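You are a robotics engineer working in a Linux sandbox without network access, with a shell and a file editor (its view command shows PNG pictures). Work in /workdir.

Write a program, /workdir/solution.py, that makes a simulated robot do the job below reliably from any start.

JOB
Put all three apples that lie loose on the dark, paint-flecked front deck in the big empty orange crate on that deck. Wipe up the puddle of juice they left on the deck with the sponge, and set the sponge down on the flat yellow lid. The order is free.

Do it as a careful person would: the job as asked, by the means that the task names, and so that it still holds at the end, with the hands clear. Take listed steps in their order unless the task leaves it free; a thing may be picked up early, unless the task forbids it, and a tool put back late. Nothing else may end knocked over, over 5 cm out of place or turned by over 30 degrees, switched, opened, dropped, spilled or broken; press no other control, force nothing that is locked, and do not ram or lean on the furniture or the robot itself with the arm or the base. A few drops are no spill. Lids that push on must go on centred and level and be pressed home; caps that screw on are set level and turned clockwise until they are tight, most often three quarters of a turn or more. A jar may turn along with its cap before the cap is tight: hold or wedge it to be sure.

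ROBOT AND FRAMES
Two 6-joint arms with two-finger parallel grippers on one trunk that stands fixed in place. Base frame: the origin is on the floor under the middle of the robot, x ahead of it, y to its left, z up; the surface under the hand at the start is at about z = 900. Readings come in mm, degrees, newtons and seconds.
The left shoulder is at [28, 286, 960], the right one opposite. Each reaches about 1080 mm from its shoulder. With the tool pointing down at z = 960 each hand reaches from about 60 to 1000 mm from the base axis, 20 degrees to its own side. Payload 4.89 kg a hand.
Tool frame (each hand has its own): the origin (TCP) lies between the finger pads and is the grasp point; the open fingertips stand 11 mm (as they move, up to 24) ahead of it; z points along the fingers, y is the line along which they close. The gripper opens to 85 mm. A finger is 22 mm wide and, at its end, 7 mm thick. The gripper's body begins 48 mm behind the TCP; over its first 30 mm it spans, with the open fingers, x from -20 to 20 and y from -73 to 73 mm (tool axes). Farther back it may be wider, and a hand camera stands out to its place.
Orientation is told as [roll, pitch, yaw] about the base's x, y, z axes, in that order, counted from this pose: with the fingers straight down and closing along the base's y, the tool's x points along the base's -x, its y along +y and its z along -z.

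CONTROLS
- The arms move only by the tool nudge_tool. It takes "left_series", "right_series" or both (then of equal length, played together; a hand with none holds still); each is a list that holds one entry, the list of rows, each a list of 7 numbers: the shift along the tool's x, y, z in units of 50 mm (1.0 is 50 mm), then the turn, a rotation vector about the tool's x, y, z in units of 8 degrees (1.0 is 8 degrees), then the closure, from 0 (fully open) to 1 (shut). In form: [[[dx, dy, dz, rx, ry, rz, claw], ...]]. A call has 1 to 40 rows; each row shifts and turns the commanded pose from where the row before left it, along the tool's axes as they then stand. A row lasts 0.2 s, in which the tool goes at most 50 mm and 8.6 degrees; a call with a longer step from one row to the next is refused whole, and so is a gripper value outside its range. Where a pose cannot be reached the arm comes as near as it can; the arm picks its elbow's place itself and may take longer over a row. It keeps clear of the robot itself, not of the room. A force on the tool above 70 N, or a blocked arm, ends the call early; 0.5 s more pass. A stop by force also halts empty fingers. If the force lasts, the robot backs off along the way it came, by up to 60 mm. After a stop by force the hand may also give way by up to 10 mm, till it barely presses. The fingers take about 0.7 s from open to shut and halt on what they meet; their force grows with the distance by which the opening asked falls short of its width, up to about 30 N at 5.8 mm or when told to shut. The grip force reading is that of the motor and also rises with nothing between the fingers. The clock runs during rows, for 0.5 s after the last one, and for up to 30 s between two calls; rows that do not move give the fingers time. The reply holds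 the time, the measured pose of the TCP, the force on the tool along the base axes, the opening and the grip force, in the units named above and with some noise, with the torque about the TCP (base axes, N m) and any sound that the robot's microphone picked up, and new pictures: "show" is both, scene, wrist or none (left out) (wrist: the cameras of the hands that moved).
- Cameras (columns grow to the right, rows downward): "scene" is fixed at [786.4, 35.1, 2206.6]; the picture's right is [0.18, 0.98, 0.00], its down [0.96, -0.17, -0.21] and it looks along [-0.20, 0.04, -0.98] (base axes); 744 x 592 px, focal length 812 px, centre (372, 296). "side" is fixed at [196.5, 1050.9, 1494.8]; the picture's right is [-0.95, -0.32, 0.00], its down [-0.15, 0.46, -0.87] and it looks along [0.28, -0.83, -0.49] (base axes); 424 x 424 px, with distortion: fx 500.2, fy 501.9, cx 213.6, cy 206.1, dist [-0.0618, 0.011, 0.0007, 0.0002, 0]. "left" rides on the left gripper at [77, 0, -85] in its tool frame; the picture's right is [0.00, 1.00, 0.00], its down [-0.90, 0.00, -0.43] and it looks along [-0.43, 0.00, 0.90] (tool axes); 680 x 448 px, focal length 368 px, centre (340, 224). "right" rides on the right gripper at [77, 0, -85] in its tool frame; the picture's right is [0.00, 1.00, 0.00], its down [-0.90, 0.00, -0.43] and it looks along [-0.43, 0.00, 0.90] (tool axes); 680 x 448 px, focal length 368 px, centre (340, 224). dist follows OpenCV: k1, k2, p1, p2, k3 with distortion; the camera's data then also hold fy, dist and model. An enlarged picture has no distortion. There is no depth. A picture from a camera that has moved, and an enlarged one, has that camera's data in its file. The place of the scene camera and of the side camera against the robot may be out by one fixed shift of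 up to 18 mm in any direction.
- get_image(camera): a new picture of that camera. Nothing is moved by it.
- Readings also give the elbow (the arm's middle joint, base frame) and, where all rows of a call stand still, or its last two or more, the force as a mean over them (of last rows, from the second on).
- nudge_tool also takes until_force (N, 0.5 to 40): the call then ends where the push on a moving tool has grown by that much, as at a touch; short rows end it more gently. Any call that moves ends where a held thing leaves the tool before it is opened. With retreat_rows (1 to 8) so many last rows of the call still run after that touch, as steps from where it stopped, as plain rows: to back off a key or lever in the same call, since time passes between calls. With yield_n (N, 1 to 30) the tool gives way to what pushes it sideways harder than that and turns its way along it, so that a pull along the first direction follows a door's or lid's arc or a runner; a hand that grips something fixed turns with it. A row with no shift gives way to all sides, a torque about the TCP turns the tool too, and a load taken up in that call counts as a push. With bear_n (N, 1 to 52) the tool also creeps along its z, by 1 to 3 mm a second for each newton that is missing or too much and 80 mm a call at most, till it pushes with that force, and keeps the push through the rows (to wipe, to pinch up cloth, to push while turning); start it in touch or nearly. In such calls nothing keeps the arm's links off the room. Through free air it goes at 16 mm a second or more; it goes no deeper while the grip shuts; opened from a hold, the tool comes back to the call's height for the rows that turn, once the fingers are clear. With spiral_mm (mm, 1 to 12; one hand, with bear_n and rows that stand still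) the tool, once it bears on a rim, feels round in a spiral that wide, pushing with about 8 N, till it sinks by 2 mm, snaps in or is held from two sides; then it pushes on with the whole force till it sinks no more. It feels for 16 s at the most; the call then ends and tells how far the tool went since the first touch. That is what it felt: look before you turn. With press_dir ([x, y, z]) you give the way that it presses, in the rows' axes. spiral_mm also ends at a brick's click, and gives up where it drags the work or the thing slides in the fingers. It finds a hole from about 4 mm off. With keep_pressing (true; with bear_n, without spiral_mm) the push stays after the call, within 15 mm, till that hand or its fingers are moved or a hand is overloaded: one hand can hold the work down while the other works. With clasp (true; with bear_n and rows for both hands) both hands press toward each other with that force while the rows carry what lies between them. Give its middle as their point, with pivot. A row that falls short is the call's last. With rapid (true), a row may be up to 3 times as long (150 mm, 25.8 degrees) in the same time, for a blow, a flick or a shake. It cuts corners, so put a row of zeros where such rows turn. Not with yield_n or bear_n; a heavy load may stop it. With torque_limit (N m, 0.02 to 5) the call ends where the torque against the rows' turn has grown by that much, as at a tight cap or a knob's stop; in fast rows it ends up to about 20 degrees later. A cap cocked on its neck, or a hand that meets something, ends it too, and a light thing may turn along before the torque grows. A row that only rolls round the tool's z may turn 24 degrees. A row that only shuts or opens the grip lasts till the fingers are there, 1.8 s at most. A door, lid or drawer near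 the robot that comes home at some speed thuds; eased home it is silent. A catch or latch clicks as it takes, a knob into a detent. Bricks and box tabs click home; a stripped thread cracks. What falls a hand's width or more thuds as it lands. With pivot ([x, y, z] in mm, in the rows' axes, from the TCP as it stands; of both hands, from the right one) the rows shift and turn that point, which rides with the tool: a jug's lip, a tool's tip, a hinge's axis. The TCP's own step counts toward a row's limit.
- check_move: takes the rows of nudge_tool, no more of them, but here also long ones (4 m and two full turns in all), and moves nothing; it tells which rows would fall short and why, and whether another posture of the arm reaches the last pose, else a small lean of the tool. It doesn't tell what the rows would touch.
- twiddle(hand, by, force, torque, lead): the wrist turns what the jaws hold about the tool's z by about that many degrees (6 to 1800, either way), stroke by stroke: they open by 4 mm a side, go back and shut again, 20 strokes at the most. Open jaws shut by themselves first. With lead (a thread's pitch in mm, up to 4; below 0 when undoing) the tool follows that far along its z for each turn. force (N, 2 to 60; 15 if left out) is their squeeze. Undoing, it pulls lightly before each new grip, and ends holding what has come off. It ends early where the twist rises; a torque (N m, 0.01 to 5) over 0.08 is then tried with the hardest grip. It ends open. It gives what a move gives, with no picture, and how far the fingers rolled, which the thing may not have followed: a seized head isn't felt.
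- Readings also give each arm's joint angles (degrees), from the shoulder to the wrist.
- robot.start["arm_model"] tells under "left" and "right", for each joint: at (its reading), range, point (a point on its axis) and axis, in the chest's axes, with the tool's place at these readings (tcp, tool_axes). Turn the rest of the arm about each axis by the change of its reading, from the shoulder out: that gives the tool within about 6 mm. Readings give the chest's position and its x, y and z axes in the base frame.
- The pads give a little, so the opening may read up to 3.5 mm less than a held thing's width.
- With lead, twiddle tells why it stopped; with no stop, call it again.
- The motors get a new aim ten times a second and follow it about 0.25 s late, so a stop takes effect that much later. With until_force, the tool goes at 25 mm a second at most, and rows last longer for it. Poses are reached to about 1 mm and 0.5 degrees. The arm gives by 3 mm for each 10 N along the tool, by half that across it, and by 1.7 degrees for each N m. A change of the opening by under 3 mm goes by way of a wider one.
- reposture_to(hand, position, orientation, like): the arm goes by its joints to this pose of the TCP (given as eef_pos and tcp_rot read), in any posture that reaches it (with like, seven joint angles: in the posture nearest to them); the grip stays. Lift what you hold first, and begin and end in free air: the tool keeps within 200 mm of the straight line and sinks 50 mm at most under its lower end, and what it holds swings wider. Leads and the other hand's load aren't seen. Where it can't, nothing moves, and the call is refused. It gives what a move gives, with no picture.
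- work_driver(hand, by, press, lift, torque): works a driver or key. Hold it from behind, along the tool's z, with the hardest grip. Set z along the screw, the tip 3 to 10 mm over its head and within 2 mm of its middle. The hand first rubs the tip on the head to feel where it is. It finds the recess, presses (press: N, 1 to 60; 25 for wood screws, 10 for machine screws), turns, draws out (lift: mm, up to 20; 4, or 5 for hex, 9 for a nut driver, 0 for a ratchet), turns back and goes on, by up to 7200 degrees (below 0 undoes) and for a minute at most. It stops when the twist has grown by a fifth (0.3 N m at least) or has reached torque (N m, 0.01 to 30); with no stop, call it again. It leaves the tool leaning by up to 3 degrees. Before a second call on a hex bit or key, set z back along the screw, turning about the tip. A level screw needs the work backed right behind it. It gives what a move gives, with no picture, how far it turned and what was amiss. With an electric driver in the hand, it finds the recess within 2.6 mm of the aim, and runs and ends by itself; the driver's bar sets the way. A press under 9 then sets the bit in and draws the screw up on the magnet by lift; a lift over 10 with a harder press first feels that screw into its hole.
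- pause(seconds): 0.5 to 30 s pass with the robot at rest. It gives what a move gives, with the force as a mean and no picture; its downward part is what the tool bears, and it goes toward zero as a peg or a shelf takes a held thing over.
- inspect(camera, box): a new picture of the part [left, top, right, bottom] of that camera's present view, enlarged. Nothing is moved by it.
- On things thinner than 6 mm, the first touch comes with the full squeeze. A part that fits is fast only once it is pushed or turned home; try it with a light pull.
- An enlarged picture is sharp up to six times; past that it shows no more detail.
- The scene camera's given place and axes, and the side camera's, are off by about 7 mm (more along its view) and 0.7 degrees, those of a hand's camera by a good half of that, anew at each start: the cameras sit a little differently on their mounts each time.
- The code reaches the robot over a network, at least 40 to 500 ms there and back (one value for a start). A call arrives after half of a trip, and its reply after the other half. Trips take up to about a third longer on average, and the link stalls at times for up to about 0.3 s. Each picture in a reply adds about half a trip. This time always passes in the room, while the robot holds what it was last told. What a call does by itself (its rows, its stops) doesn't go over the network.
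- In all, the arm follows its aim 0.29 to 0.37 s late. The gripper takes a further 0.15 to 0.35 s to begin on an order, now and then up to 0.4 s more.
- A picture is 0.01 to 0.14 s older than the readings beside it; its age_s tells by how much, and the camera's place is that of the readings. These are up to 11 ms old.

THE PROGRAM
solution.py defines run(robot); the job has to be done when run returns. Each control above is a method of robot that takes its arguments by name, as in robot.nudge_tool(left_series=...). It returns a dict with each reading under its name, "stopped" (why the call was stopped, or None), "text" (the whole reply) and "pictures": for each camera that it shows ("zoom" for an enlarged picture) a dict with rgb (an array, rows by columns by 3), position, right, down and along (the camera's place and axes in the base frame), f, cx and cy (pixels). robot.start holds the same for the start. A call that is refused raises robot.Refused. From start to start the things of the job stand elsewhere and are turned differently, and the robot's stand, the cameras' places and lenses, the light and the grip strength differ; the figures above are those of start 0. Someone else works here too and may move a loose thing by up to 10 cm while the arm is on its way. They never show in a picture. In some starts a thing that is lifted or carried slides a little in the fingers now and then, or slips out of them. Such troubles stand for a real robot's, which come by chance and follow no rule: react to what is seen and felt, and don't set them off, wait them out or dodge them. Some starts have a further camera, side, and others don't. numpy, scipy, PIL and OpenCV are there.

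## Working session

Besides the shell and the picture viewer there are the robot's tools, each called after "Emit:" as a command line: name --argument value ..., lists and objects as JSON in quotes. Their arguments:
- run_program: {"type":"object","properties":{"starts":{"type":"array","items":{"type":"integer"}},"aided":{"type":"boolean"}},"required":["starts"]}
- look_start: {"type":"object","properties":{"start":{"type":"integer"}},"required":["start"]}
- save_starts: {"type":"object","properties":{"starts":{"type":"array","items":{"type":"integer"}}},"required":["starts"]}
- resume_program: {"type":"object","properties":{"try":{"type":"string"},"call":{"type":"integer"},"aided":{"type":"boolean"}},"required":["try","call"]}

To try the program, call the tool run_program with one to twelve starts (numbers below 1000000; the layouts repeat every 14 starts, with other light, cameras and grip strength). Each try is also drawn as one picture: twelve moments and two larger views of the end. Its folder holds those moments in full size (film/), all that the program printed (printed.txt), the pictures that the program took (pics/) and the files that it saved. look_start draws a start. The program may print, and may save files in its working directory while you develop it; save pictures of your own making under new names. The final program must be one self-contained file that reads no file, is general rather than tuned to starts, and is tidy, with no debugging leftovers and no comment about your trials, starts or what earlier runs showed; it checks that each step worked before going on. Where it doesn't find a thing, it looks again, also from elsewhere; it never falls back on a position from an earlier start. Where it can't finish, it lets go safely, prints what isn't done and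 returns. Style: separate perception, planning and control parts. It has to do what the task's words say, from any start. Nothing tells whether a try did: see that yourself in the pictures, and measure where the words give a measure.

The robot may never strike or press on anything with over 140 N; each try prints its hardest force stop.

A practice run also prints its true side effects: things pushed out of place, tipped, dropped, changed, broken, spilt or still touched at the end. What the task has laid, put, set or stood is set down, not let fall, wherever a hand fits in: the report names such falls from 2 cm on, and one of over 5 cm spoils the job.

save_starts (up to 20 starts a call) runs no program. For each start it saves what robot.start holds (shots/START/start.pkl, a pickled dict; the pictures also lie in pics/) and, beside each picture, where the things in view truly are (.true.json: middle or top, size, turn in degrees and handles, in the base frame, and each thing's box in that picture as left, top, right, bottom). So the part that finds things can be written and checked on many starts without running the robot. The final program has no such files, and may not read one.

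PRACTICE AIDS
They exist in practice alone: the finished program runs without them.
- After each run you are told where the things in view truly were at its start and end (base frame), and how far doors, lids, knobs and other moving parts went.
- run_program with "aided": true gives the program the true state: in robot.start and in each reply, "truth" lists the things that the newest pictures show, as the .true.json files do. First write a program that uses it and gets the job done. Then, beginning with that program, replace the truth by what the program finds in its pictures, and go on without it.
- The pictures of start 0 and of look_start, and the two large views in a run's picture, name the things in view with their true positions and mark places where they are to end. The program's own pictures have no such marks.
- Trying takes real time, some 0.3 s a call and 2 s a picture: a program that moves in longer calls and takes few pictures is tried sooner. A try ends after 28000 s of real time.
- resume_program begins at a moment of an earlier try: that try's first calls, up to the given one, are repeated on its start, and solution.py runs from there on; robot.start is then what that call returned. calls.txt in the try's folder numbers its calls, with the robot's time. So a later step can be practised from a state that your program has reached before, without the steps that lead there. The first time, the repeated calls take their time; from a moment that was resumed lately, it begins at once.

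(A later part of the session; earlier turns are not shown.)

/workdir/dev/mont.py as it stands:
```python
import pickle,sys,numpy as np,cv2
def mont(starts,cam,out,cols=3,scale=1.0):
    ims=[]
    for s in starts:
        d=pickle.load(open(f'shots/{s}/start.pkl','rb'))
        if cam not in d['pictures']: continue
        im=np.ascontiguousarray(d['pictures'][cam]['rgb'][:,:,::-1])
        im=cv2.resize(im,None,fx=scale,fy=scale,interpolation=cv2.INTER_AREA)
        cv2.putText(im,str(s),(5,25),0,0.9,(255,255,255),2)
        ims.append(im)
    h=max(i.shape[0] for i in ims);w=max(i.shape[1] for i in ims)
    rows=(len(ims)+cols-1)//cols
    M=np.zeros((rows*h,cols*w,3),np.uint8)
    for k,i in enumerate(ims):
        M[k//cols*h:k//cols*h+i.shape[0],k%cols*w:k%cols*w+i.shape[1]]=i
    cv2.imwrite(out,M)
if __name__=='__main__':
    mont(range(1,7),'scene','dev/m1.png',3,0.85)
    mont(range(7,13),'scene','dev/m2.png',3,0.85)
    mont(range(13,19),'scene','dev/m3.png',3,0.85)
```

View /workdir/dev/t.png

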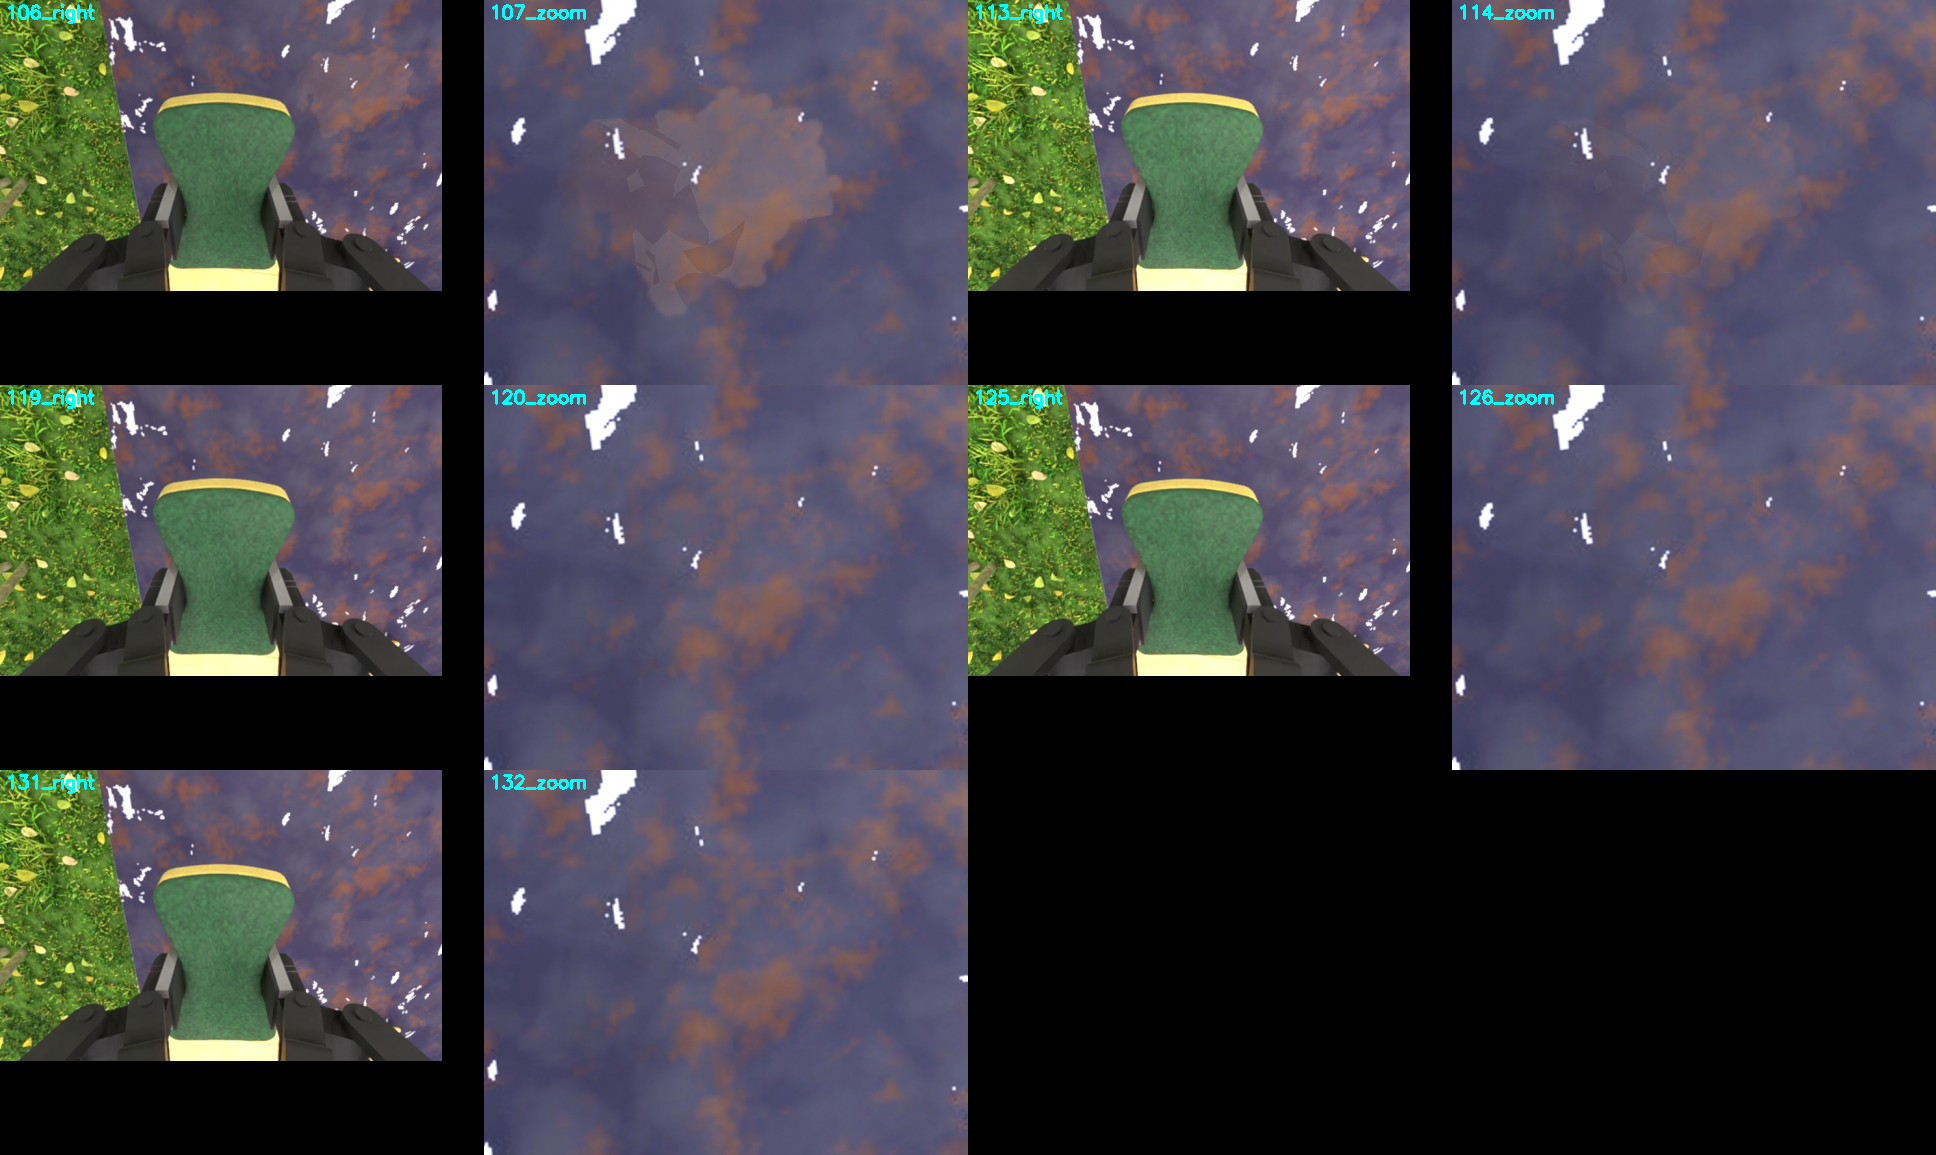

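Emit:
save_starts --starts '[20,21,22,23,24,25,26,27,28,29,30,31,32,33,34,35,36,37,38,39]'

```text
shots/20: start.pkl, pics/000_scene.true.json, pics/000_right.true.json, pics/000_left.true.json, pics/000_side.true.json
shots/21: start.pkl, pics/000_scene.true.json, pics/000_right.true.json, pics/000_left.true.json, pics/000_side.true.json
shots/22: start.pkl, pics/000_scene.true.json, pics/000_right.true.json, pics/000_left.true.json, pics/000_side.true.json
shots/23: start.pkl, pics/000_scene.true.json, pics/000_right.true.json, pics/000_left.true.json, pics/000_side.true.json
shots/24: start.pkl, pics/000_scene.true.json, pics/000_right.true.json, pics/000_left.true.json, pics/000_side.true.json
shots/25: start.pkl, pics/000_scene.true.json, pics/000_right.true.json, pics/000_left.true.json, pics/000_side.true.json
shots/26: start.pkl, pics/000_scene.true.json, pics/000_right.true.json, pics/000_left.true.json, pics/000_side.true.json
shots/27: start.pkl, pics/000_scene.true.json, pics/000_right.true.json, pics/000_left.true.json, pics/000_side.true.json
shots/28: start.pkl, pics/000_scene.true.json, pics/000_right.true.json, pics/000_left.true.json, pics/000_side.true.json
shots/29: start.pkl, pics/000_scene.true.json, pics/000_right.true.json, pics/000_left.true.json, pics/000_side.true.json
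shots/30: start.pkl, pics/000_scene.true.json, pics/000_right.true.json, pics/000_left.true.json, pics/000_side.true.json
shots/31: start.pkl, pics/000_scene.true.json, pics/000_right.true.json, pics/000_left.true.json, pics/000_side.true.json
shots/32: start.pkl, pics/000_scene.true.json, pics/000_right.true.json, pics/000_left.true.json, pics/000_side.true.json
shots/33: start.pkl, pics/000_scene.true.json, pics/000_right.true.json, pics/000_left.true.json, pics/000_side.true.json
shots/34: start.pkl, pics/000_scene.true.json, pics/000_right.true.json, pics/000_left.true.json, pics/000_side.true.json
shots/35: start.pkl, pics/000_scene.true.json, pics/000_right.true.json, pics/000_left.true.json, pics/000_side.true.json
shots/36: start.pkl, pics/000_scene.true.json, pics/000_right.true.json, pics/000_left.true.json, pics/000_side.true.json
shots/37: start.pkl, pics/000_scene.true.json, pics/000_right.true.json, pics/000_left.true.json, pics/000_side.true.json
shots/38: start.pkl, pics/000_scene.true.json, pics/000_right.true.json, pics/000_left.true.json, pics/000_side.true.json
shots/39: start.pkl, pics/000_scene.true.json, pics/000_right.true.json, pics/000_left.true.json, pics/000_side.true.json
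```

Emit:
save_starts --starts '[40,41,42,43,44,45,46,47,48,49,50,51,52,53,54,55,56,57,58,59]'

```text
shots/40: start.pkl, pics/000_scene.true.json, pics/000_right.true.json, pics/000_left.true.json, pics/000_side.true.json
shots/41: start.pkl, pics/000_scene.true.json, pics/000_right.true.json, pics/000_left.true.json, pics/000_side.true.json
shots/42: start.pkl, pics/000_scene.true.json, pics/000_right.true.json, pics/000_left.true.json, pics/000_side.true.json
shots/43: start.pkl, pics/000_scene.true.json, pics/000_right.true.json, pics/000_left.true.json, pics/000_side.true.json
shots/44: start.pkl, pics/000_scene.true.json, pics/000_right.true.json, pics/000_left.true.json, pics/000_side.true.json
shots/45: start.pkl, pics/000_scene.true.json, pics/000_right.true.json, pics/000_left.true.json, pics/000_side.true.json
shots/46: start.pkl, pics/000_scene.true.json, pics/000_right.true.json, pics/000_left.true.json, pics/000_side.true.json
shots/47: start.pkl, pics/000_scene.true.json, pics/000_right.true.json, pics/000_left.true.json, pics/000_side.true.json
shots/48: start.pkl, pics/000_scene.true.json, pics/000_right.true.json, pics/000_left.true.json, pics/000_side.true.json
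shots/49: start.pkl, pics/000_scene.true.json, pics/000_right.true.json, pics/000_left.true.json, pics/000_side.true.json
shots/50: start.pkl, pics/000_scene.true.json, pics/000_right.true.json, pics/000_left.true.json, pics/000_side.true.json
shots/51: start.pkl, pics/000_scene.true.json, pics/000_right.true.json, pics/000_left.true.json, pics/000_side.true.json
shots/52: start.pkl, pics/000_scene.true.json, pics/000_right.true.json, pics/000_left.true.json, pics/000_side.true.json
shots/53: start.pkl, pics/000_scene.true.json, pics/000_right.true.json, pics/000_left.true.json, pics/000_side.true.json
shots/54: start.pkl, pics/000_scene.true.json, pics/000_right.true.json, pics/000_left.true.json, pics/000_side.true.json
shots/55: start.pkl, pics/000_scene.true.json, pics/000_right.true.json, pics/000_left.true.json, pics/000_side.true.json
shots/56: start.pkl, pics/000_scene.true.json, pics/000_right.true.json, pics/000_left.true.json, pics/000_side.true.json
shots/57: start.pkl, pics/000_scene.true.json, pics/000_right.true.json, pics/000_left.true.json, pics/000_side.true.json
shots/58: start.pkl, pics/000_scene.true.json, pics/000_right.true.json, pics/000_left.true.json, pics/000_side.true.json
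shots/59: start.pkl, pics/000_scene.true.json, pics/000_right.true.json, pics/000_left.true.json, pics/000_side.true.json
```

```bash
cd /workdir; cat > dev/stats.py <<'E'
import pickle,json,numpy as np,cv2
import matplotlib; matplotlib.use('Agg'); import matplotlib.pyplot as plt
E
python3 dev/stats.py; cat > dev/stats.py <<'E'
import pickle,json,numpy as np,cv2,collections
S=collections.defaultdict(list)
def proj(p,P):
    d=P-p['position']; z=d@p['along']
    return np.c_[p['cx']+p['f']*(d@p['right'])/z,p['cy']+p['f']*(d@p['down'])/z]
rng=np.random.default_rng(0)
for s in range(60):
    d=pickle.load(open(f'shots/{s}/start.pkl','rb'))
    T=json.load(open(f'shots/{s}/pics/000_scene.true.json'))['things']
    p=d['pictures']['scene']; im=cv2.GaussianBlur(p['rgb'],(0,0),0.8); hsv=cv2.cvtColor(im.astype(np.float32)/255,cv2.COLOR_RGB2HSV)
    hsv[...,0]=(hsv[...,0]+60)%360-60
    def add(name,uv):
        uv=np.round(uv).astype(int); ok=(uv>=0).all(1)&(uv[:,0]<744)&(uv[:,1]<592); uv=uv[ok]
        S[name].append(np.percentile(hsv[uv[:,1],uv[:,0]],[10,50,90],axis=0))
    for t in T:
        b=np.array(t['box'],float);c=(b[:2]+b[2:])/2; r=(b[2:]-b[:2]).min()/2
        n=t['name']
        if n=='apple': n+=str(int(t['size'][1])); 
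        if n.startswith('apple') or n=='sponge':
            k=0.75 if n!='sponge' else 0.35
            a=rng.uniform(0,7,400);q=np.sqrt(rng.uniform(0,1,400))*r*k
            add(n,c+np.c_[q*np.cos(a),q*np.sin(a)])
        else:
            y=np.radians(t['yaw']);q=rng.uniform(-.42,.42,(2000,2))*t['size'][:2]
            P=np.c_[q@np.array([[np.cos(y),np.sin(y)],[-np.sin(y),np.cos(y)]])+t['centre'][:2],np.full(2000,t['foot_top_z'][1])]
            add(n,proj(p,P))
    a=[t for t in T if t['name']=='crate lid'][0]
    add('deck',proj(p,np.c_[rng.uniform(880,960,2000),rng.uniform(50,150,2000),np.full(2000,900)]))
    add('grass',proj(p,np.c_[rng.uniform(600,900,2000),rng.uniform(-560,-500,2000),np.full(2000,900)])) if 0<proj(p,np.array([[750,-530,900.]]))[0,0]<744 else 0
np.set_printoptions(precision=2,suppress=True,linewidth=150)
for k,v in S.items():
    v=np.array(v); print(k,len(v))
    for j,n in enumerate('HSV'): print('   ',n,'p10',np.percentile(v[:,0,j],[0,50,100]),'p50',np.percentile(v[:,1,j],[0,50,100]),'p90',np.percentile(v[:,2,j],[0,50,100]))
E
python3 dev/stats.py
python3 - <<'E'
import pickle,json
print([s for s in range(60) if 'side' not in pickle.load(open(f'/workdir/shots/{s}/start.pkl','rb'))['pictures']])
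print([(s,[t['name'] for t in json.load(open(f'/workdir/shots/{s}/pics/000_scene.true.json'))['things']]) for s in range(60) if len(json.load(open(f'/workdir/shots/{s}/pics/000_scene.true.json'))['things'])!=6])
import numpy as np
P=np.array([list(pickle.load(open(f'/workdir/shots/{s}/start.pkl','rb'))['pictures']['scene']['position'])+[pickle.load(open(f'/workdir/shots/{s}/start.pkl','rb'))['pictures'][c]['f'] for c in ('scene','left','right')] for s in range(60)]);print(P.min(0),P.max(0))
E
```

```text
apple84 60
    H p10 [-0.82  0.41  2.43] p50 [ 1.31  5.15 11.34] p90 [11.16 14.29 23.28]
    S p10 [0.47 0.64 0.68] p50 [0.55 0.69 0.72] p90 [0.67 0.76 0.79]
    V p10 [0.67 0.8  0.98] p50 [0.8  0.91 1.  ] p90 [0.85 0.97 1.  ]
crate 60
    H p10 [ 0.   13.28 14.68] p50 [13.04 14.78 20.91] p90 [ 14.69  16.53 199.7 ]
    S p10 [0.03 0.6  0.66] p50 [0.55 0.64 0.69] p90 [0.63 0.75 0.92]
    V p10 [0.43 0.6  0.91] p50 [0.74 0.87 1.  ] p90 [0.8  0.95 1.  ]
apple78 60
    H p10 [ 5.84  6.79 11.67] p50 [10.91 12.27 21.26] p90 [15.75 17.37 33.98]
    S p10 [0.52 0.67 0.72] p50 [0.66 0.77 0.81] p90 [0.73 0.81 0.84]
    V p10 [0.71 0.81 0.98] p50 [0.81 0.91 0.99] p90 [0.86 0.98 1.  ]
apple82 60
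    H p10 [-1.15  0.42  1.92] p50 [1.16 3.64 8.76] p90 [ 6.66 10.03 19.4 ]
    S p10 [0.53 0.67 0.71] p50 [0.63 0.75 0.77] p90 [0.72 0.79 0.83]
    V p10 [0.58 0.73 0.99] p50 [0.74 0.86 1.  ] p90 [0.8  0.94 1.  ]
sponge 60
    H p10 [120.   130.21 138.21] p50 [121.54 131.33 138.89] p90 [123.   132.53 139.64]
    S p10 [0.3  0.36 0.39] p50 [0.32 0.38 0.41] p90 [0.34 0.39 0.42]
    V p10 [0.39 0.48 0.75] p50 [0.4  0.49 0.77] p90 [0.41 0.5  0.79]
crate lid 60
    H p10 [36.79 43.89 58.87] p50 [39.85 47.66 60.  ] p90 [42.44 51.47 60.97]
    S p10 [0.09 0.38 0.47] p50 [0.16 0.43 0.52] p90 [0.23 0.48 0.57]
    V p10 [0.84 0.99 1.  ] p50 [0.86 1.   1.  ] p90 [0.87 1.   1.  ]
deck 60
    H p10 [-51.43 -24.34 250.43] p50 [ 17.03 255.   273.  ] p90 [257.14 276.79 286.15]
    S p10 [0.02 0.16 0.21] p50 [0.18 0.23 0.28] p90 [0.21 0.27 0.64]
    V p10 [0.2  0.29 0.45] p50 [0.23 0.31 0.48] p90 [0.28 0.38 1.  ]
grass 59
    H p10 [18.93 77.14 83.57] p50 [81.07 87.27 91.32] p90 [86.84 92.31 98.82]
    S p10 [0.07 0.59 0.62] p50 [0.62 0.66 0.71] p90 [0.71 0.75 0.81]
    V p10 [0.16 0.26 0.38] p50 [0.25 0.35 0.54] p90 [0.36 0.47 0.7 ]
[]
[]
[ 372.7 -321.9 2079.4  465.9  367.9  367.9] [1005.4  481.8 2208.4  812.5  367.9  367.9]Traceback (most recent call last):
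  File "/workdir/dev/stats.py", line 2, in <module>
    import matplotlib; matplotlib.use('Agg'); import matplotlib.pyplot as plt
    ^^^^^^^^^^^^^^^^^
ModuleNotFoundError: No module named 'matplotlib'
```

```bash
cd /workdir; python3 - <<'E'
import pickle,numpy as np,sys
sys.path.insert(0,'dev')
from mont import mont
m=[]
for s in range(60):
    d=pickle.load(open(f'shots/{s}/start.pkl','rb'))
    im=d['pictures']['scene']['rgb']
    m.append((float(((im[...,0]>250)&(im[...,1]>245)&(im[...,2]>190)&(im[...,2]<245)).mean()),im.mean(),s))
b=[s for _,_,s in sorted(m)[-3:]]; dk=[s for _,_,s in sorted(m,key=lambda x:x[1])[:1]]
far=sorted(range(60),key=lambda s:pickle.load(open(f'shots/{s}/start.pkl','rb'))['pictures']['scene']['position'][0])[:2]
print(b,dk,far)
mont(b+dk+far,'scene','dev/m1.png',3,0.8)
E
```

```text
[50, 35, 2] [47] [23, 35]
```

View /workdir/dev/m1.png

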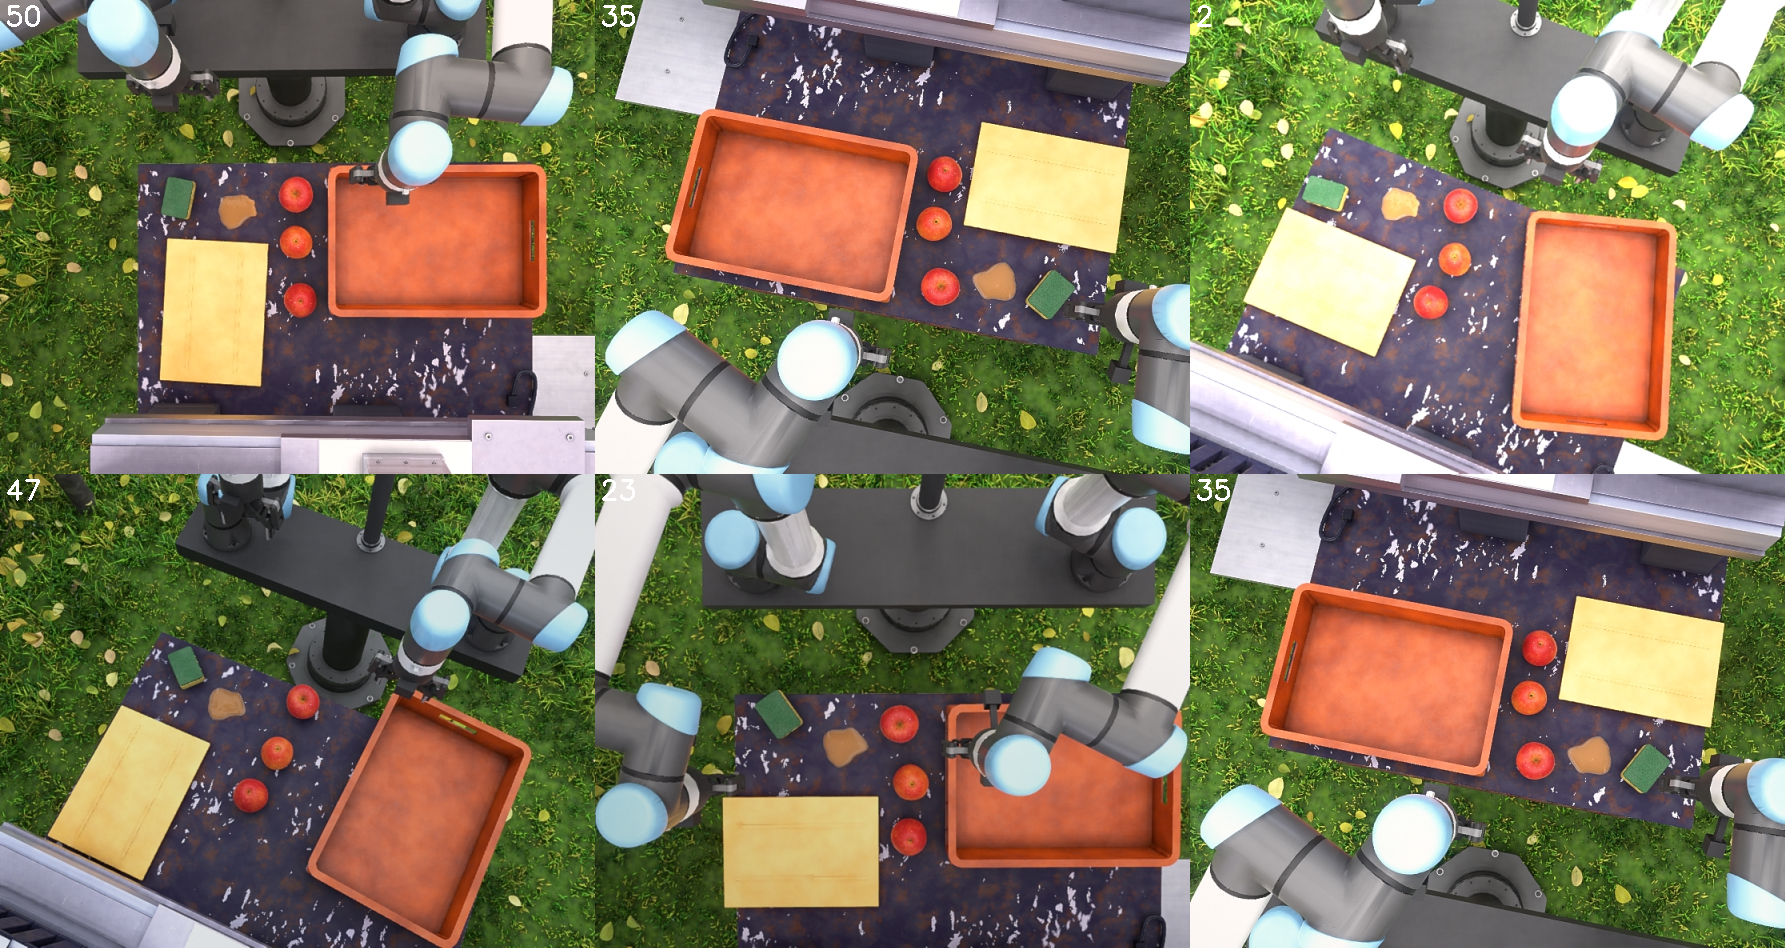

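```bash
cd /workdir; python3 - <<'E'
import pickle,numpy as np
from scipy.spatial.transform import Rotation as Rot
DOWN=np.diag([-1.,1.,-1.])
np.set_printoptions(precision=2,suppress=True,linewidth=150)
rows=[]
for s in range(60):
    d=pickle.load(open(f'shots/{s}/start.pkl','rb'))
    for h in ('left','right'):
        R=Rot.from_euler('xyz',d[h+'_tcp_rot'],degrees=True).as_matrix()@DOWN
        p=d['pictures'][h]
        r=np.r_[d[h+'_tcp_rot'],R.T@(p['position']-d[h+'_eef_pos']),R.T@p['along'],R.T@p['right'],d[h+'_opening'],d[h+'_joint angles'][6],d[h+'_eef_pos']]
        rows.append(r)
        if s in (0,23,35,50): print(s,h,r)
rows=np.array(rows);print(rows.min(0));print(rows.max(0))
E
```

```text
0 left [   0.      0.      0.     77.7    -0.6   -83.4    -0.43   -0.      0.9     0.      1.      0.     85.5    13.5   433.4   193.   1243.  ]
0 right [   0.      0.      0.     76.9     0.    -84.5    -0.43   -0.      0.9     0.      1.      0.     85.1     0.5   512.8  -282.   1229.5 ]
23 left [   0.      0.      0.1    77.      0.73  -83.6    -0.43    0.      0.9     0.      1.     -0.     85.2    26.6   469.8    65.3  1190.1 ]
23 right [  -0.1     0.      0.1    76.8    -0.31  -84.4    -0.43    0.      0.9     0.      1.     -0.     85.2   -14.8   523.4  -403.8  1220.9 ]
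35 left [   0.      0.      0.     76.2     0.    -83.5    -0.43   -0.      0.9    -0.      1.      0.     85.     24.6   364.8   133.   1311.7 ]
35 right [   0.      0.      0.     76.8     0.    -84.3    -0.43   -0.      0.9    -0.      1.      0.     85.2     1.4   488.2  -275.4  1228.6 ]
50 left [   0.      0.      0.     77.5     0.3   -83.9    -0.43   -0.      0.9     0.      1.      0.     85.      7.    511.3   229.9  1220.7 ]
50 right [   0.2     0.      0.     76.8    -0.31  -84.4    -0.43   -0.      0.9    -0.      1.      0.     85.     24.    362.8  -137.7  1262.6 ]
[  -0.1    -0.1     0.     75.8    -1.    -84.7    -0.43   -0.      0.9    -0.      1.     -0.     84.8   -14.8   324.7  -403.8  1190.1 ]
[   0.2     0.      0.1    77.9     0.8   -83.2    -0.43    0.      0.9     0.      1.      0.     85.6    32.2   562.2   240.7  1320.1 ]
```

```bash
cd /workdir; mkdir -p src; cat > src/a_head.py <<'E'
"""Put three apples in the crate, wipe up the juice and leave the sponge on the lid.

The scene camera finds the things and a hand camera measures each one again just
before it is gripped. The cameras' mounting errors are worked out on the spot from
the paint flecks on the deck. Things are set down by touch.

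Lengths are in mm, angles in degrees and forces in newtons, in the base frame.
A pose is an array [x, y, z, lean_x, lean_y, yaw]: the hand points down, is turned
by yaw about the vertical and then leant by the rotation vector (lean_x, lean_y, 0).
"""
from dataclasses import dataclass, field, replace
from itertools import combinations, product

import cv2
import numpy as np
from scipy import ndimage, optimize
from scipy.spatial.transform import Rotation

# The things of the job
DECK_Z = 900.0
WORK_AREA = ((280.0, 1160.0), (-640.0, 800.0))      # x and y range that is searched
APPLE_COUNT = 3
APPLE_RADIUS = 39.0
APPLE_MIDDLE = 37.0                                 # above what it rests on
CRATE_SIZE = (490.0, 345.0, 100.0)
CRATE_WALL = 22.0
CRATE_FLOOR = 7.0
LID_SIZE = (352.0, 252.0, 14.0)
SPONGE_SIZE = (90.0, 60.0, 32.0)


# ======================================================================== geometry

TOOL_DOWN = np.diag([-1.0, 1.0, -1.0])


def make_pose(position, yaw=0.0, lean=(0.0, 0.0)):
    return np.array([*position, *lean, yaw], float)


def tool_axes(poses):
    """The tool's x, y and z as matrix columns, for one pose or an array of them."""
    lean = Rotation.from_rotvec(poses[..., 3:] * [1, 1, 0], degrees=True)
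    yaw = Rotation.from_rotvec(poses[..., 3:] * [0, 0, 1], degrees=True)
    return (lean * yaw).as_matrix() @ TOOL_DOWN


def pose_from_reading(position, roll_pitch_yaw):
    turn = Rotation.from_euler("xyz", roll_pitch_yaw, degrees=True)
    up = turn.apply([0.0, 0.0, 1.0])
    lean = Rotation.from_rotvec(
        np.cross([0, 0, 1], up) / np.sinc(np.arccos(min(up[2], 1.0)) / np.pi))
    yaw = (lean.inv() * turn).as_rotvec(degrees=True)[2]
    return make_pose(position, yaw, lean.as_rotvec(degrees=True)[:2])


def backed_off(poses, distance):
    """The poses drawn back along their own fingers."""
    moved = np.array(poses, float)
    moved[..., :3] -= distance * tool_axes(moved)[..., 2]
    return moved


def at_height(poses, z):
    moved = np.array(poses, float)
    moved[..., 2] = z
    return moved


def heading(angle):
    """Unit vectors in the plane."""
    return np.stack([np.cos(np.radians(angle)), np.sin(np.radians(angle))], axis=-1)


def plane_axes(yaw):
    """Rows: the unit vector of that heading and the one to its left."""
    return heading(np.array([yaw, yaw + 90.0]))


def with_z(points, z):
    points = np.asarray(points, float)[..., :2]
    return np.concatenate([points, np.full(points.shape[:-1] + (1,), z)], axis=-1)


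def box_distance(offsets, half_size):
    """Signed distance from a box round the origin, in two or three dimensions."""
    excess = np.abs(offsets) - half_size
    return np.linalg.norm(np.maximum(excess, 0), axis=-1) + np.minimum(excess.max(axis=-1), 0)


@dataclass
class Box:
    """An upright box: the lid or the sponge."""
    xy: np.ndarray
    yaw: float
    size: tuple
    foot: float

    @property
    def top(self):
        return self.foot + self.size[2]

    def corners(self):
        signs = np.array([[1, 1], [-1, 1], [-1, -1], [1, -1]])
        return self.xy + (signs * self.size[:2] / 2) @ plane_axes(self.yaw)

    def local(self, points):
        return (np.asarray(points)[..., :2] - self.xy) @ plane_axes(self.yaw).T

    def inset(self, points):
        """How far the points lie inside the box's outline, seen from above."""
        return -box_distance(self.local(points), np.array(self.size[:2]) / 2)

    def distance(self, points):
        rise = points[..., 2:] - (self.foot + self.top) / 2
        return box_distance(np.concatenate([self.local(points), rise], axis=-1),
                            np.array(self.size) / 2)

    def shift_from(self, other):
        """The farthest that a corner has moved between two sightings."""
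        gaps = np.linalg.norm(self.corners()[:, None] - other.corners(), axis=-1)
        return gaps.min(axis=1).max()


class Crate(Box):
    """An open box, of which only the walls are in the way."""

    def distance(self, points):
        return np.maximum(super().distance(points), self.inset(points) - CRATE_WALL)


@dataclass
class Apple:
    centre: np.ndarray
    outline: np.ndarray = None      # points round its silhouette

    @property
    def xy(self):
        return self.centre[:2]

    def distance(self, points):
        return np.linalg.norm(points - self.centre, axis=-1) - APPLE_RADIUS - 2

    def width(self, directions):
        return np.ptp(directions @ self.outline.T, axis=-1)

    def grip_point(self, closing):
        """Its centre, evened out between two jaws that close along that direction."""
        reach = (self.outline - self.centre) @ closing
        return self.centre + closing * (reach.min() + reach.max()) / 2


@dataclass
class Layout:
    """Where the things were last seen."""
    crate: Crate = None
    lid: Box = None
    sponge: Box = None
    apples: list = field(default_factory=list)

    def in_crate(self, xy):
        return self.crate is not None and self.crate.inset(xy) > CRATE_WALL

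    def on_lid(self, xy):
        return self.lid is not None and self.lid.inset(xy) > 0

    def surface_z(self, xy):
        if self.in_crate(xy):
            return DECK_Z + CRATE_FLOOR
        return self.lid.top if self.on_lid(xy) else DECK_Z

    def loose_apples(self):
        return [apple for apple in self.apples if not self.in_crate(apple.xy)]

    def obstacles(self, but=None):
        things = [self.crate, self.lid, self.sponge, *self.apples]
        return [thing for thing in things if thing is not None and thing is not but]


E
cat > src/b_perc.py <<'E'
# ====================================================================== perception

class View:
    """A picture and its camera, corrected by a mounting error (shift and turn)."""

    def __init__(self, picture, mount=np.zeros(6)):
        axes = np.column_stack([picture[name] for name in ("right", "down", "along")])
        self.rgb = np.ascontiguousarray(picture["rgb"])
        self.position = picture["position"] + axes @ mount[:3]
        self.axes = axes @ Rotation.from_rotvec(mount[3:], degrees=True).as_matrix()
        self.focal = picture["f"]
        self.middle = np.array([picture["cx"], picture["cy"]]) - 0.5

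    def project(self, points):
        local = (points - self.position) @ self.axes
        return self.middle + self.focal * local[..., :2] / np.maximum(local[..., 2:], 1.0)

    def onto_level(self, points, z):
        """Where the lines of sight through these points meet the level z."""
        rays = points - self.position
        return self.position + rays * (z - self.position[2]) / rays[..., 2:]

    def locate(self, pixels, z):
        rays = with_z((pixels - self.middle) / self.focal, 1.0) @ self.axes.T
        return self.onto_level(self.position + rays, z)

    def sample(self, points):
        """Colours (0 to 1) at a 2-D array of points, and which of them are in view."""
        pixels = self.project(points).astype(np.float32)
        seen = ((pixels >= 0) & (pixels <= np.array(self.rgb.shape[1::-1]) - 1)).all(axis=-1)
        colours = cv2.remap(self.rgb.astype(np.float32) / 255, pixels.clip(-1, 1e4), None,
                            cv2.INTER_LINEAR, borderMode=cv2.BORDER_REPLICATE)
        return colours, seen


class TopView:
    """A view redrawn as a map of one level: columns run along x, rows along y."""

    def __init__(self, view, z, step, area=WORK_AREA):
        self.view, self.z, self.step = view, z, step
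        self.origin = np.array([area[0][0], area[1][0]])
        self.xy = np.stack(np.meshgrid(*(np.arange(*span, step) for span in area)), axis=-1)
        self.rgb, self.seen = view.sample(with_z(self.xy, z))
        hue, self.saturation, self.value = cv2.split(cv2.cvtColor(self.rgb, cv2.COLOR_RGB2HSV))
        self.hue = (hue + 40) % 360 - 40

    def coloured(self, hues, saturation, value):
        return (self.seen & (self.hue > hues[0]) & (self.hue < hues[1])
                & (self.saturation > saturation) & (self.value > value))

    def silhouette(self, box):
        """A mask of what the box covers in this view."""
        corners = np.vstack([with_z(box.corners(), z) for z in (box.foot, box.top)])
        cells = (self.view.onto_level(corners, self.z)[:, :2] - self.origin) / self.step
        mask = np.zeros(self.seen.shape, np.uint8)
        hull = cv2.convexHull(np.round(cells * 16).astype(np.int32))
        return cv2.fillConvexPoly(mask, hull, 255, cv2.LINE_AA, shift=4)


# Colours as (range of hue, least saturation, least value)
CRATE_ORANGE = ((0, 29), 0.45, 0.25)
APPLE_SKIN = ((-20, 45), 0.40, 0.40)
APPLE_RED = ((-20, 21), 0.45, 0.40)
LID_YELLOW = ((34, 66), 0.06, 0.65)
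SPONGE_GREEN = ((108, 165), 0.22, 0.20)
SPONGE_FOAM = ((39, 66), 0.25, 0.45)
JUICE_TAN = ((22, 46), 0.30, 0.50)
DECK_BLUE = ((205, 310), 0.10, 0.10)


def area_round(xy, reach):
    return tuple((c - reach, c + reach) for c in xy[:2])


def kernel_grid(reach, step):
    ticks = np.arange(-np.ceil(reach / step), np.ceil(reach / step) + 1) * step
    return np.stack(np.meshgrid(ticks, ticks), axis=-1)


def correlate(image, kernel):
    return cv2.filter2D(image.astype(np.float32), -1, kernel.astype(np.float32),
                        borderType=cv2.BORDER_CONSTANT)


class Calibration:
    """Finds the mounting errors that make all pictures agree on the deck's flecks."""

    SPREAD = {"scene": (10.0, 0.6), "left": (3.0, 0.35), "right": (3.0, 0.35)}
    MATCH_NOISE = 1.0
    MATCH_RANGE = 60.0

    def __init__(self):
        self.mounts = {camera: np.zeros(6) for camera in self.SPREAD}
        self.shots = []

    def view(self, camera, picture):
        return View(picture, self.mounts[camera])

    def add(self, camera, picture):
        view = self.view(camera, picture)
        top = TopView(view, DECK_Z, 1.0, area_round(view.locate(view.middle, DECK_Z), 380))
        deck = cv2.blur(top.coloured(*DECK_BLUE).astype(np.float32), (31, 31)) > 0.4
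        clutter = ~top.seen | (top.saturation > 0.55) | top.coloured(*SPONGE_GREEN)
        usable = deck & (cv2.blur(clutter.astype(np.float32), (21, 21)) < 0.02)
        grey = (255 * top.rgb.min(axis=-1)).astype(np.uint8)
        marks, descriptors = cv2.SIFT_create(600, enable_precise_upscale=True).detectAndCompute(
            grey, usable.astype(np.uint8))
        if len(marks) >= 2:
            places = top.origin + np.array([mark.pt for mark in marks])
            self.shots.append(dict(camera=camera, picture=picture, descriptors=descriptors,
                                   places=places, pixels=view.project(with_z(places, DECK_Z))))

    def solve(self):
        """Update the mounts; tell for each camera how many matches bear its mount out."""
        pairs = [(a, b, *self._match(self.shots[a], self.shots[b]))
                 for a, b in combinations(range(len(self.shots)), 2)]
        spread = np.repeat(list(self.SPREAD.values()), 3)
        support = dict.fromkeys(self.SPREAD, 0)
        if not any(len(pair[2]) for pair in pairs):
            return support

        def misfits(errors):
            mounts = dict(zip(self.SPREAD, (errors * spread).reshape(-1, 6)))
            places = [View(shot["picture"], mounts[shot["camera"]]).locate(shot["pixels"], DECK_Z)
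                      for shot in self.shots]
            return [(places[a][i] - places[b][j])[:, :2] for a, b, i, j in pairs]

        def residuals(errors, weights):
            return np.r_[(np.vstack(misfits(errors)) * weights).ravel() / self.MATCH_NOISE, errors]

        errors = np.concatenate(list(self.mounts.values())) / spread
        for scale in (20, 8, 4, 2, 1, 0.7, 0.7):
            gaps = np.linalg.norm(np.vstack(misfits(errors)), axis=1, keepdims=True)
            errors = optimize.least_squares(
                residuals, errors, args=(1 / (1 + (gaps / scale) ** 2),), max_nfev=3).x
        self.mounts = dict(zip(self.SPREAD, (errors * spread).reshape(-1, 6)))
        for (a, b, _, _), misfit in zip(pairs, misfits(errors)):
            for camera in {self.shots[a]["camera"], self.shots[b]["camera"]}:
                support[camera] += int((np.linalg.norm(misfit, axis=1) < 1.0).sum())
        return support

    def _match(self, first, second):
        ranked = cv2.BFMatcher().knnMatch(first["descriptors"], second["descriptors"], k=2)
        i, j = np.array([(best.queryIdx, best.trainIdx) for best, other in ranked
                         if best.distance < 0.75 * other.distance], int).reshape(-1, 2).T
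        near = np.linalg.norm(first["places"][i] - second["places"][j], axis=1) < self.MATCH_RANGE
        return i[near], j[near]


def fit_box(view, model, colour, least_cover, step=2.0, area=WORK_AREA, ignore=()):
    """Move the model box over the most of that colour; None if too little of it shows."""
    top = TopView(view, model.top, step, area)
    own = top.coloured(*colour)
    for other in ignore:
        own &= top.silhouette(other) == 0
    evidence = np.where(own, 1.0, -0.5 * top.seen).astype(np.float32)

    coarse, grid = evidence[::2, ::2], kernel_grid(np.hypot(*model.size[:2]) / 2, 2 * step)
    guesses = []
    for yaw in range(0, 180, 6):
        score = correlate(coarse, replace(model, xy=np.zeros(2), yaw=yaw).inset(grid) > 0)
        cell = np.unravel_index(score.argmax(), score.shape)
        guesses.append((score[cell], *top.xy[::2, ::2][cell], yaw))
    guess = np.array(max(guesses)[1:])

    def placed(values):
        return replace(model, xy=values[:2], yaw=values[2])

    def cost(values):
        return -float((top.silhouette(placed(values)) * evidence).sum())

    for size in (4.0, 1.5):
        simplex = guess + size * np.vstack([np.zeros(3), np.diag([step, step, 1.0])])
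        guess = optimize.minimize(cost, guess, method="Nelder-Mead", options=dict(
            initial_simplex=simplex, xatol=0.1, fatol=np.inf, maxfev=120)).x
    box = placed(guess)
    cover = own[top.silhouette(box) > 0].sum() * step ** 2 / (box.size[0] * box.size[1])
    return box if cover > least_cover else None


def find_crate(view):
    return fit_box(view, Crate(None, 0.0, CRATE_SIZE, DECK_Z), CRATE_ORANGE, 0.45)


def find_lid(view):
    return fit_box(view, Box(None, 0.0, LID_SIZE, DECK_Z), LID_YELLOW, 0.45)


def find_sponge(view, layout, area=WORK_AREA):
    """The sponge by its green face or, turned over, by its yellow foam."""
    step = 2.0 if area is WORK_AREA else 1.0
    face = Box(None, 0.0, (*SPONGE_SIZE[:2], 0.0), DECK_Z + SPONGE_SIZE[2])
    found = fit_box(view, face, SPONGE_GREEN, 0.6, step, area)
    if found is None and layout.lid is not None:
        found = fit_box(view, face, SPONGE_FOAM, 0.75, step, area, ignore=[layout.lid])
    if found is None:
        return None
    foot = layout.surface_z(found.xy)
    middle = view.onto_level(with_z(found.xy, found.top), foot + SPONGE_SIZE[2])
    return Box(middle[:2], found.yaw, SPONGE_SIZE, foot)


def roundness(top):
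    """For each cell, how much of an apple-sized ring round it is edges that follow it."""
    smooth = cv2.GaussianBlur(top.rgb, (0, 0), 0.8)
    gx, gy = (cv2.Sobel(smooth, -1, dx, 1 - dx) for dx in (1, 0))
    xx, yy, xy = ((a * b).sum(axis=-1) * top.seen for a, b in ((gx, gx), (gy, gy), (gx, gy)))
    strength = xx + yy + 0.1 ** 2
    grid = kernel_grid(APPLE_RADIUS + 10, top.step)
    ring = np.exp(-0.5 * ((np.linalg.norm(grid, axis=-1) - APPLE_RADIUS - 1) / 3.0) ** 2)
    ring, twice = ring / ring.sum(), 2 * np.arctan2(grid[..., 1], grid[..., 0])
    return (correlate((xx - yy) / strength, ring * np.cos(twice))
            + correlate(2 * xy / strength, ring * np.sin(twice)))


def find_apples(view, layout, area=WORK_AREA):
    """The round, red things in view, clearest first."""
    top = TopView(view, DECK_Z + APPLE_MIDDLE, 2.0, area)
    disc = np.linalg.norm(kernel_grid(30, top.step), axis=-1) <= 30
    skin, red = (correlate(top.coloured(*colour), disc / disc.sum())
                 for colour in (APPLE_SKIN, APPLE_RED))
    score = roundness(top) * (skin > 0.8) * (red > 0.2)
    apples = []
    while score.max() > 0.33 and len(apples) < APPLE_COUNT:
        xy = top.xy[np.unravel_index(score.argmax(), score.shape)]
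        score[np.linalg.norm(top.xy - xy, axis=-1) < 1.6 * APPLE_RADIUS] = 0
        centre = view.onto_level(with_z(xy, top.z), layout.surface_z(xy) + APPLE_MIDDLE)
        apple = trace_apple(view, centre)
        if apple is not None:
            apples.append(apple)
    return apples


def trace_apple(view, centre):
    """Fit a smooth outline to the edge where the red ends; None if that edge is not there."""
    angles = np.arange(0.0, 360.0, 3.0)
    harmonics = np.column_stack([np.ones(len(angles))] + [heading(n * angles) for n in range(1, 5)])
    stiffness = np.diag([0, 0, 0, 0.5, 0.5, 2, 2, 4, 4])
    for reach in (11.0, 6.0):
        sight = (centre - view.position) / np.linalg.norm(centre - view.position)
        across = np.cross(sight, view.axes[:, 1])
        across /= np.linalg.norm(across)
        spokes = heading(angles) @ np.array([across, np.cross(sight, across)])
        radii = np.arange(APPLE_RADIUS - reach, APPLE_RADIUS + reach + 2, 0.2)
        colours, seen = view.sample(centre + spokes[:, None] * radii[:, None])
        fall = -ndimage.gaussian_filter1d(colours[..., 0] - colours[..., 1], 3, axis=1, order=1)
        edge, strength = radii[fall.argmax(axis=1)], fall.max(axis=1) * seen.all(axis=1)
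        trust = np.clip(strength / (np.percentile(strength, 70) + 1e-6), 0, 1) ** 2
        if trust.sum() < 0.3 * len(angles):
            return None
        weights = trust
        for scale in (4.0, 2.0, 1.0, 0.7, 0.7):
            weighted = harmonics.T * weights
            terms = np.linalg.solve(weighted @ harmonics + stiffness, weighted @ edge)
            misfit = harmonics @ terms - edge
            weights = trust / (1 + (misfit / scale) ** 2) ** 2
        outline = centre + spokes * (harmonics @ terms)[:, None]
        middle = centre + terms[1:3] @ spokes[[0, len(angles) // 4]]
        centre = view.onto_level(middle, centre[2])
    distance = np.linalg.norm(middle - view.position)
    return Apple(centre, centre + (outline - middle) * distance / np.hypot(distance, terms[0]))


def find_juice(view, layout, area=WORK_AREA, least_area=600.0):
    """Points on the largest tan patch that lies on the bare deck, or None."""
    top = TopView(view, DECK_Z, 2.0, area)
    tan = top.coloured(*JUICE_TAN)
    for box in (layout.crate, layout.lid, layout.sponge):
        if box is not None:
            tan &= top.silhouette(replace(box, size=tuple(np.add(box.size, (8, 8, 0))))) == 0
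    for apple in layout.apples:
        shadow = view.onto_level(apple.centre, DECK_Z)[:2]
        tan &= np.linalg.norm(top.xy - shadow, axis=-1) > APPLE_RADIUS + 8
    labels, _ = ndimage.label(ndimage.binary_opening(tan, iterations=2))
    sizes = np.bincount(labels.ravel())[1:] * top.step ** 2
    for index in np.argsort(-sizes)[:(sizes >= least_area).sum()]:
        patch = labels == index + 1
        border = ndimage.binary_dilation(patch, iterations=10) & ~patch
        if top.coloured(*DECK_BLUE)[border].mean() > 0.2:
            return top.xy[patch]
    return None


def find_layout(view):
    layout = Layout(crate=find_crate(view), lid=find_lid(view))
    layout.sponge = find_sponge(view, layout)
    layout.apples = find_apples(view, layout)
    return layout


E
cat > dev/tp.py <<'E'
import pickle,json,sys,time
exec(open('src/a_head.py').read()+open('src/b_perc.py').read())
np.set_printoptions(precision=1,suppress=True,linewidth=170)
def wrap(a,m=180): return (a+m/2)%m-m/2
if __name__=='__main__':
  E={k:[] for k in ('crate','lid','sponge','apple','dir84','dir82','dir78','juice','w84','w82','w78')}
  for s in range(int(sys.argv[1]),int(sys.argv[2])):
    d=pickle.load(open(f'shots/{s}/start.pkl','rb'))
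    T=json.load(open(f'shots/{s}/pics/000_scene.true.json'))['things']
    t0=time.time()
    C=Calibration()
    for c in ('scene','left','right'): C.add(c,d['pictures'][c])
    sup=C.solve(); t1=time.time()
    v=C.view('scene',d['pictures']['scene'])
    L=find_layout(v); J=find_juice(v,L); t2=time.time()
    out=[]
    for t in T:
        c=np.array(t['centre'])
        if t['name']=='apple':
            a=min(L.apples,key=lambda a:np.linalg.norm(a.centre-c))
            e=(a.centre-c)[:2]; E['apple'].append(np.linalg.norm(e))
            an=np.arange(0,180,3.); w=a.width(with_z(heading(an),0)); k=str(int(t['size'][1]))
            E['dir'+k].append(wrap(an[w.argmin()]-t['yaw'])); E['w'+k].append((w.min(),w.max()))
            if np.linalg.norm(e)>8: out.append(('apple',e))
        else:
            k={'crate':'crate','crate lid':'lid','sponge':'sponge'}[t['name']]; b=getattr(L,k)
            if b is None: out.append((k,None)); continue
            if k=='sponge':
                q=np.array(t['corners'])[:,:2]; e1,e2=q[1]-q[0]+q[2]-q[3],q[2]-q[1]+q[3]-q[0]; e=e1 if np.linalg.norm(e1)>np.linalg.norm(e2) else e2; yaw=np.degrees(np.arctan2(e[1],e[0]))
            else: yaw=t['yaw']
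            e=np.r_[b.xy-c[:2],wrap(b.yaw-yaw)]; E[k].append((np.linalg.norm(e[:2]),abs(e[2])))
            if np.linalg.norm(e[:2])>8 or abs(e[2])>4: out.append((k,e))
    E['juice'].append(len(J)*4 if J is not None else 0)
    if out or min(sup.values())<15 or len(L.apples)!=3 or J is None: print(s,sup,len(L.apples),None if J is None else (J.mean(0),len(J)*4),out,'t %.1f %.1f'%(t1-t0,t2-t1))
  for k,v in E.items(): print(k,np.percentile(v,[0,10,50,90,100],axis=0).T.tolist().__repr__() if 0 else np.percentile(v,[0,10,50,90,100],axis=0).T.ravel())
E
time python3 dev/tp.py 0 60
```

```text
2 {'scene': 70, 'left': 87, 'right': 67} 3 (array([ 552.3, -101. ]), 4276) [('crate', array([-0.3, 10. ,  0.5]))] t 0.7 0.9
5 {'scene': 55, 'left': 14, 'right': 47} 3 (array([ 602.6, -149.4]), 5528) [] t 0.8 1.0
7 {'scene': 18, 'left': 9, 'right': 19} 3 (array([ 547.1, -151.2]), 5804) [] t 0.8 1.0
9 {'scene': 32, 'left': 5, 'right': 33} 3 (array([ 499.1, -198.5]), 5780) [] t 0.7 0.7
14 {'scene': 40, 'left': 50, 'right': 50} 3 (array([ 498.8, -148.1]), 5452) [('crate', array([ 3.6,  8. , -0.3]))] t 0.6 0.7
20 {'scene': 17, 'left': 5, 'right': 18} 3 (array([ 550.8, -204.7]), 5872) [] t 0.7 0.9
21 {'scene': 25, 'left': 13, 'right': 26} 3 (array([ 551.8, -150.3]), 5728) [] t 0.7 0.9
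24 {'scene': 15, 'left': 6, 'right': 19} 3 (array([ 548.6, -149.4]), 5528) [] t 0.5 0.7
27 {'scene': 27, 'left': 45, 'right': 44} 3 (array([548.6, -98.4]), 5668) [('crate', array([2.5, 8.1, 0. ]))] t 0.6 0.8
31 {'scene': 53, 'left': 42, 'right': 33} 3 (array([501.8, -94.6]), 5584) [('crate', array([13. ,  3.7,  0. ]))] t 0.6 0.7
32 {'scene': 21, 'left': 12, 'right': 15} 3 (array([ 546.6, -197.7]), 5444) [] t 0.6 0.7
37 {'scene': 39, 'left': 5, 'right': 38} 3 (array([ 498.9, -196.2]), 5592) [] t 0.7 0.9
40 {'scene': 51, 'left': 8, 'right': 49} 3 (array([ 549.1, -150.4]), 5424) [] t 0.7 0.9
41 {'scene': 13, 'left': 20, 'right': 25} 3 (array([ 547.3, -101.4]), 5440) [] t 0.7 0.9
43 {'scene': 20, 'left': 12, 'right': 20} 3 (array([ 595.9, -194.3]), 5216) [('apple', array([-4.3,  9. ])), ('crate', array([-1.3,  9.4,  0.3]))] t 0.7 0.9
45 {'scene': 59, 'left': 56, 'right': 67} 3 (array([500.9, -94.5]), 5636) [('crate', array([ 1.9,  8. , -0.1]))] t 0.7 0.9
48 {'scene': 11, 'left': 24, 'right': 23} 3 (array([ 550.9, -203.2]), 5652) [] t 0.7 0.9
52 {'scene': 30, 'left': 12, 'right': 24} 3 (array([ 550.6, -146.6]), 5312) [] t 0.8 0.9
56 {'scene': 93, 'left': 69, 'right': 54} 3 (array([ 498.8, -147.1]), 5560) [('crate', array([-6.6,  4.6, -0. ]))] t 0.8 1.0
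crate [ 0.3  1.5  3.9  8.1 13.5  0.   0.   0.2  0.5  0.8]
lid [0.4 1.5 3.2 5.1 7.1 0.  0.  0.2 0.5 1.1]
sponge [0.4 0.8 2.7 5.2 7.2 0.  0.1 0.4 0.9 1.9]
apple [ 0.3  1.6  3.6  6.1 10. ]
dir84 [-90.  -37.5  -9.   33.1  78. ]
dir82 [-15.    3.   15.   35.7  81. ]
dir78 [-89.   23.4  41.5  61.   87. ]
juice [4276.  5421.6 5602.  5752.  5872. ]
w84 [72.8 75.7 79.3 81.2 82.3 80.4 81.8 83.9 85.1 86.5]
w82 [73.6 75.8 77.4 78.5 79.3 79.1 79.9 81.4 82.  83.1]
w78 [70.5 73.8 75.8 77.3 79.8 76.9 77.9 79.5 80.6 83. ]
real	1m33.506s
user	1m32.174s
sys	0m7.879s
```

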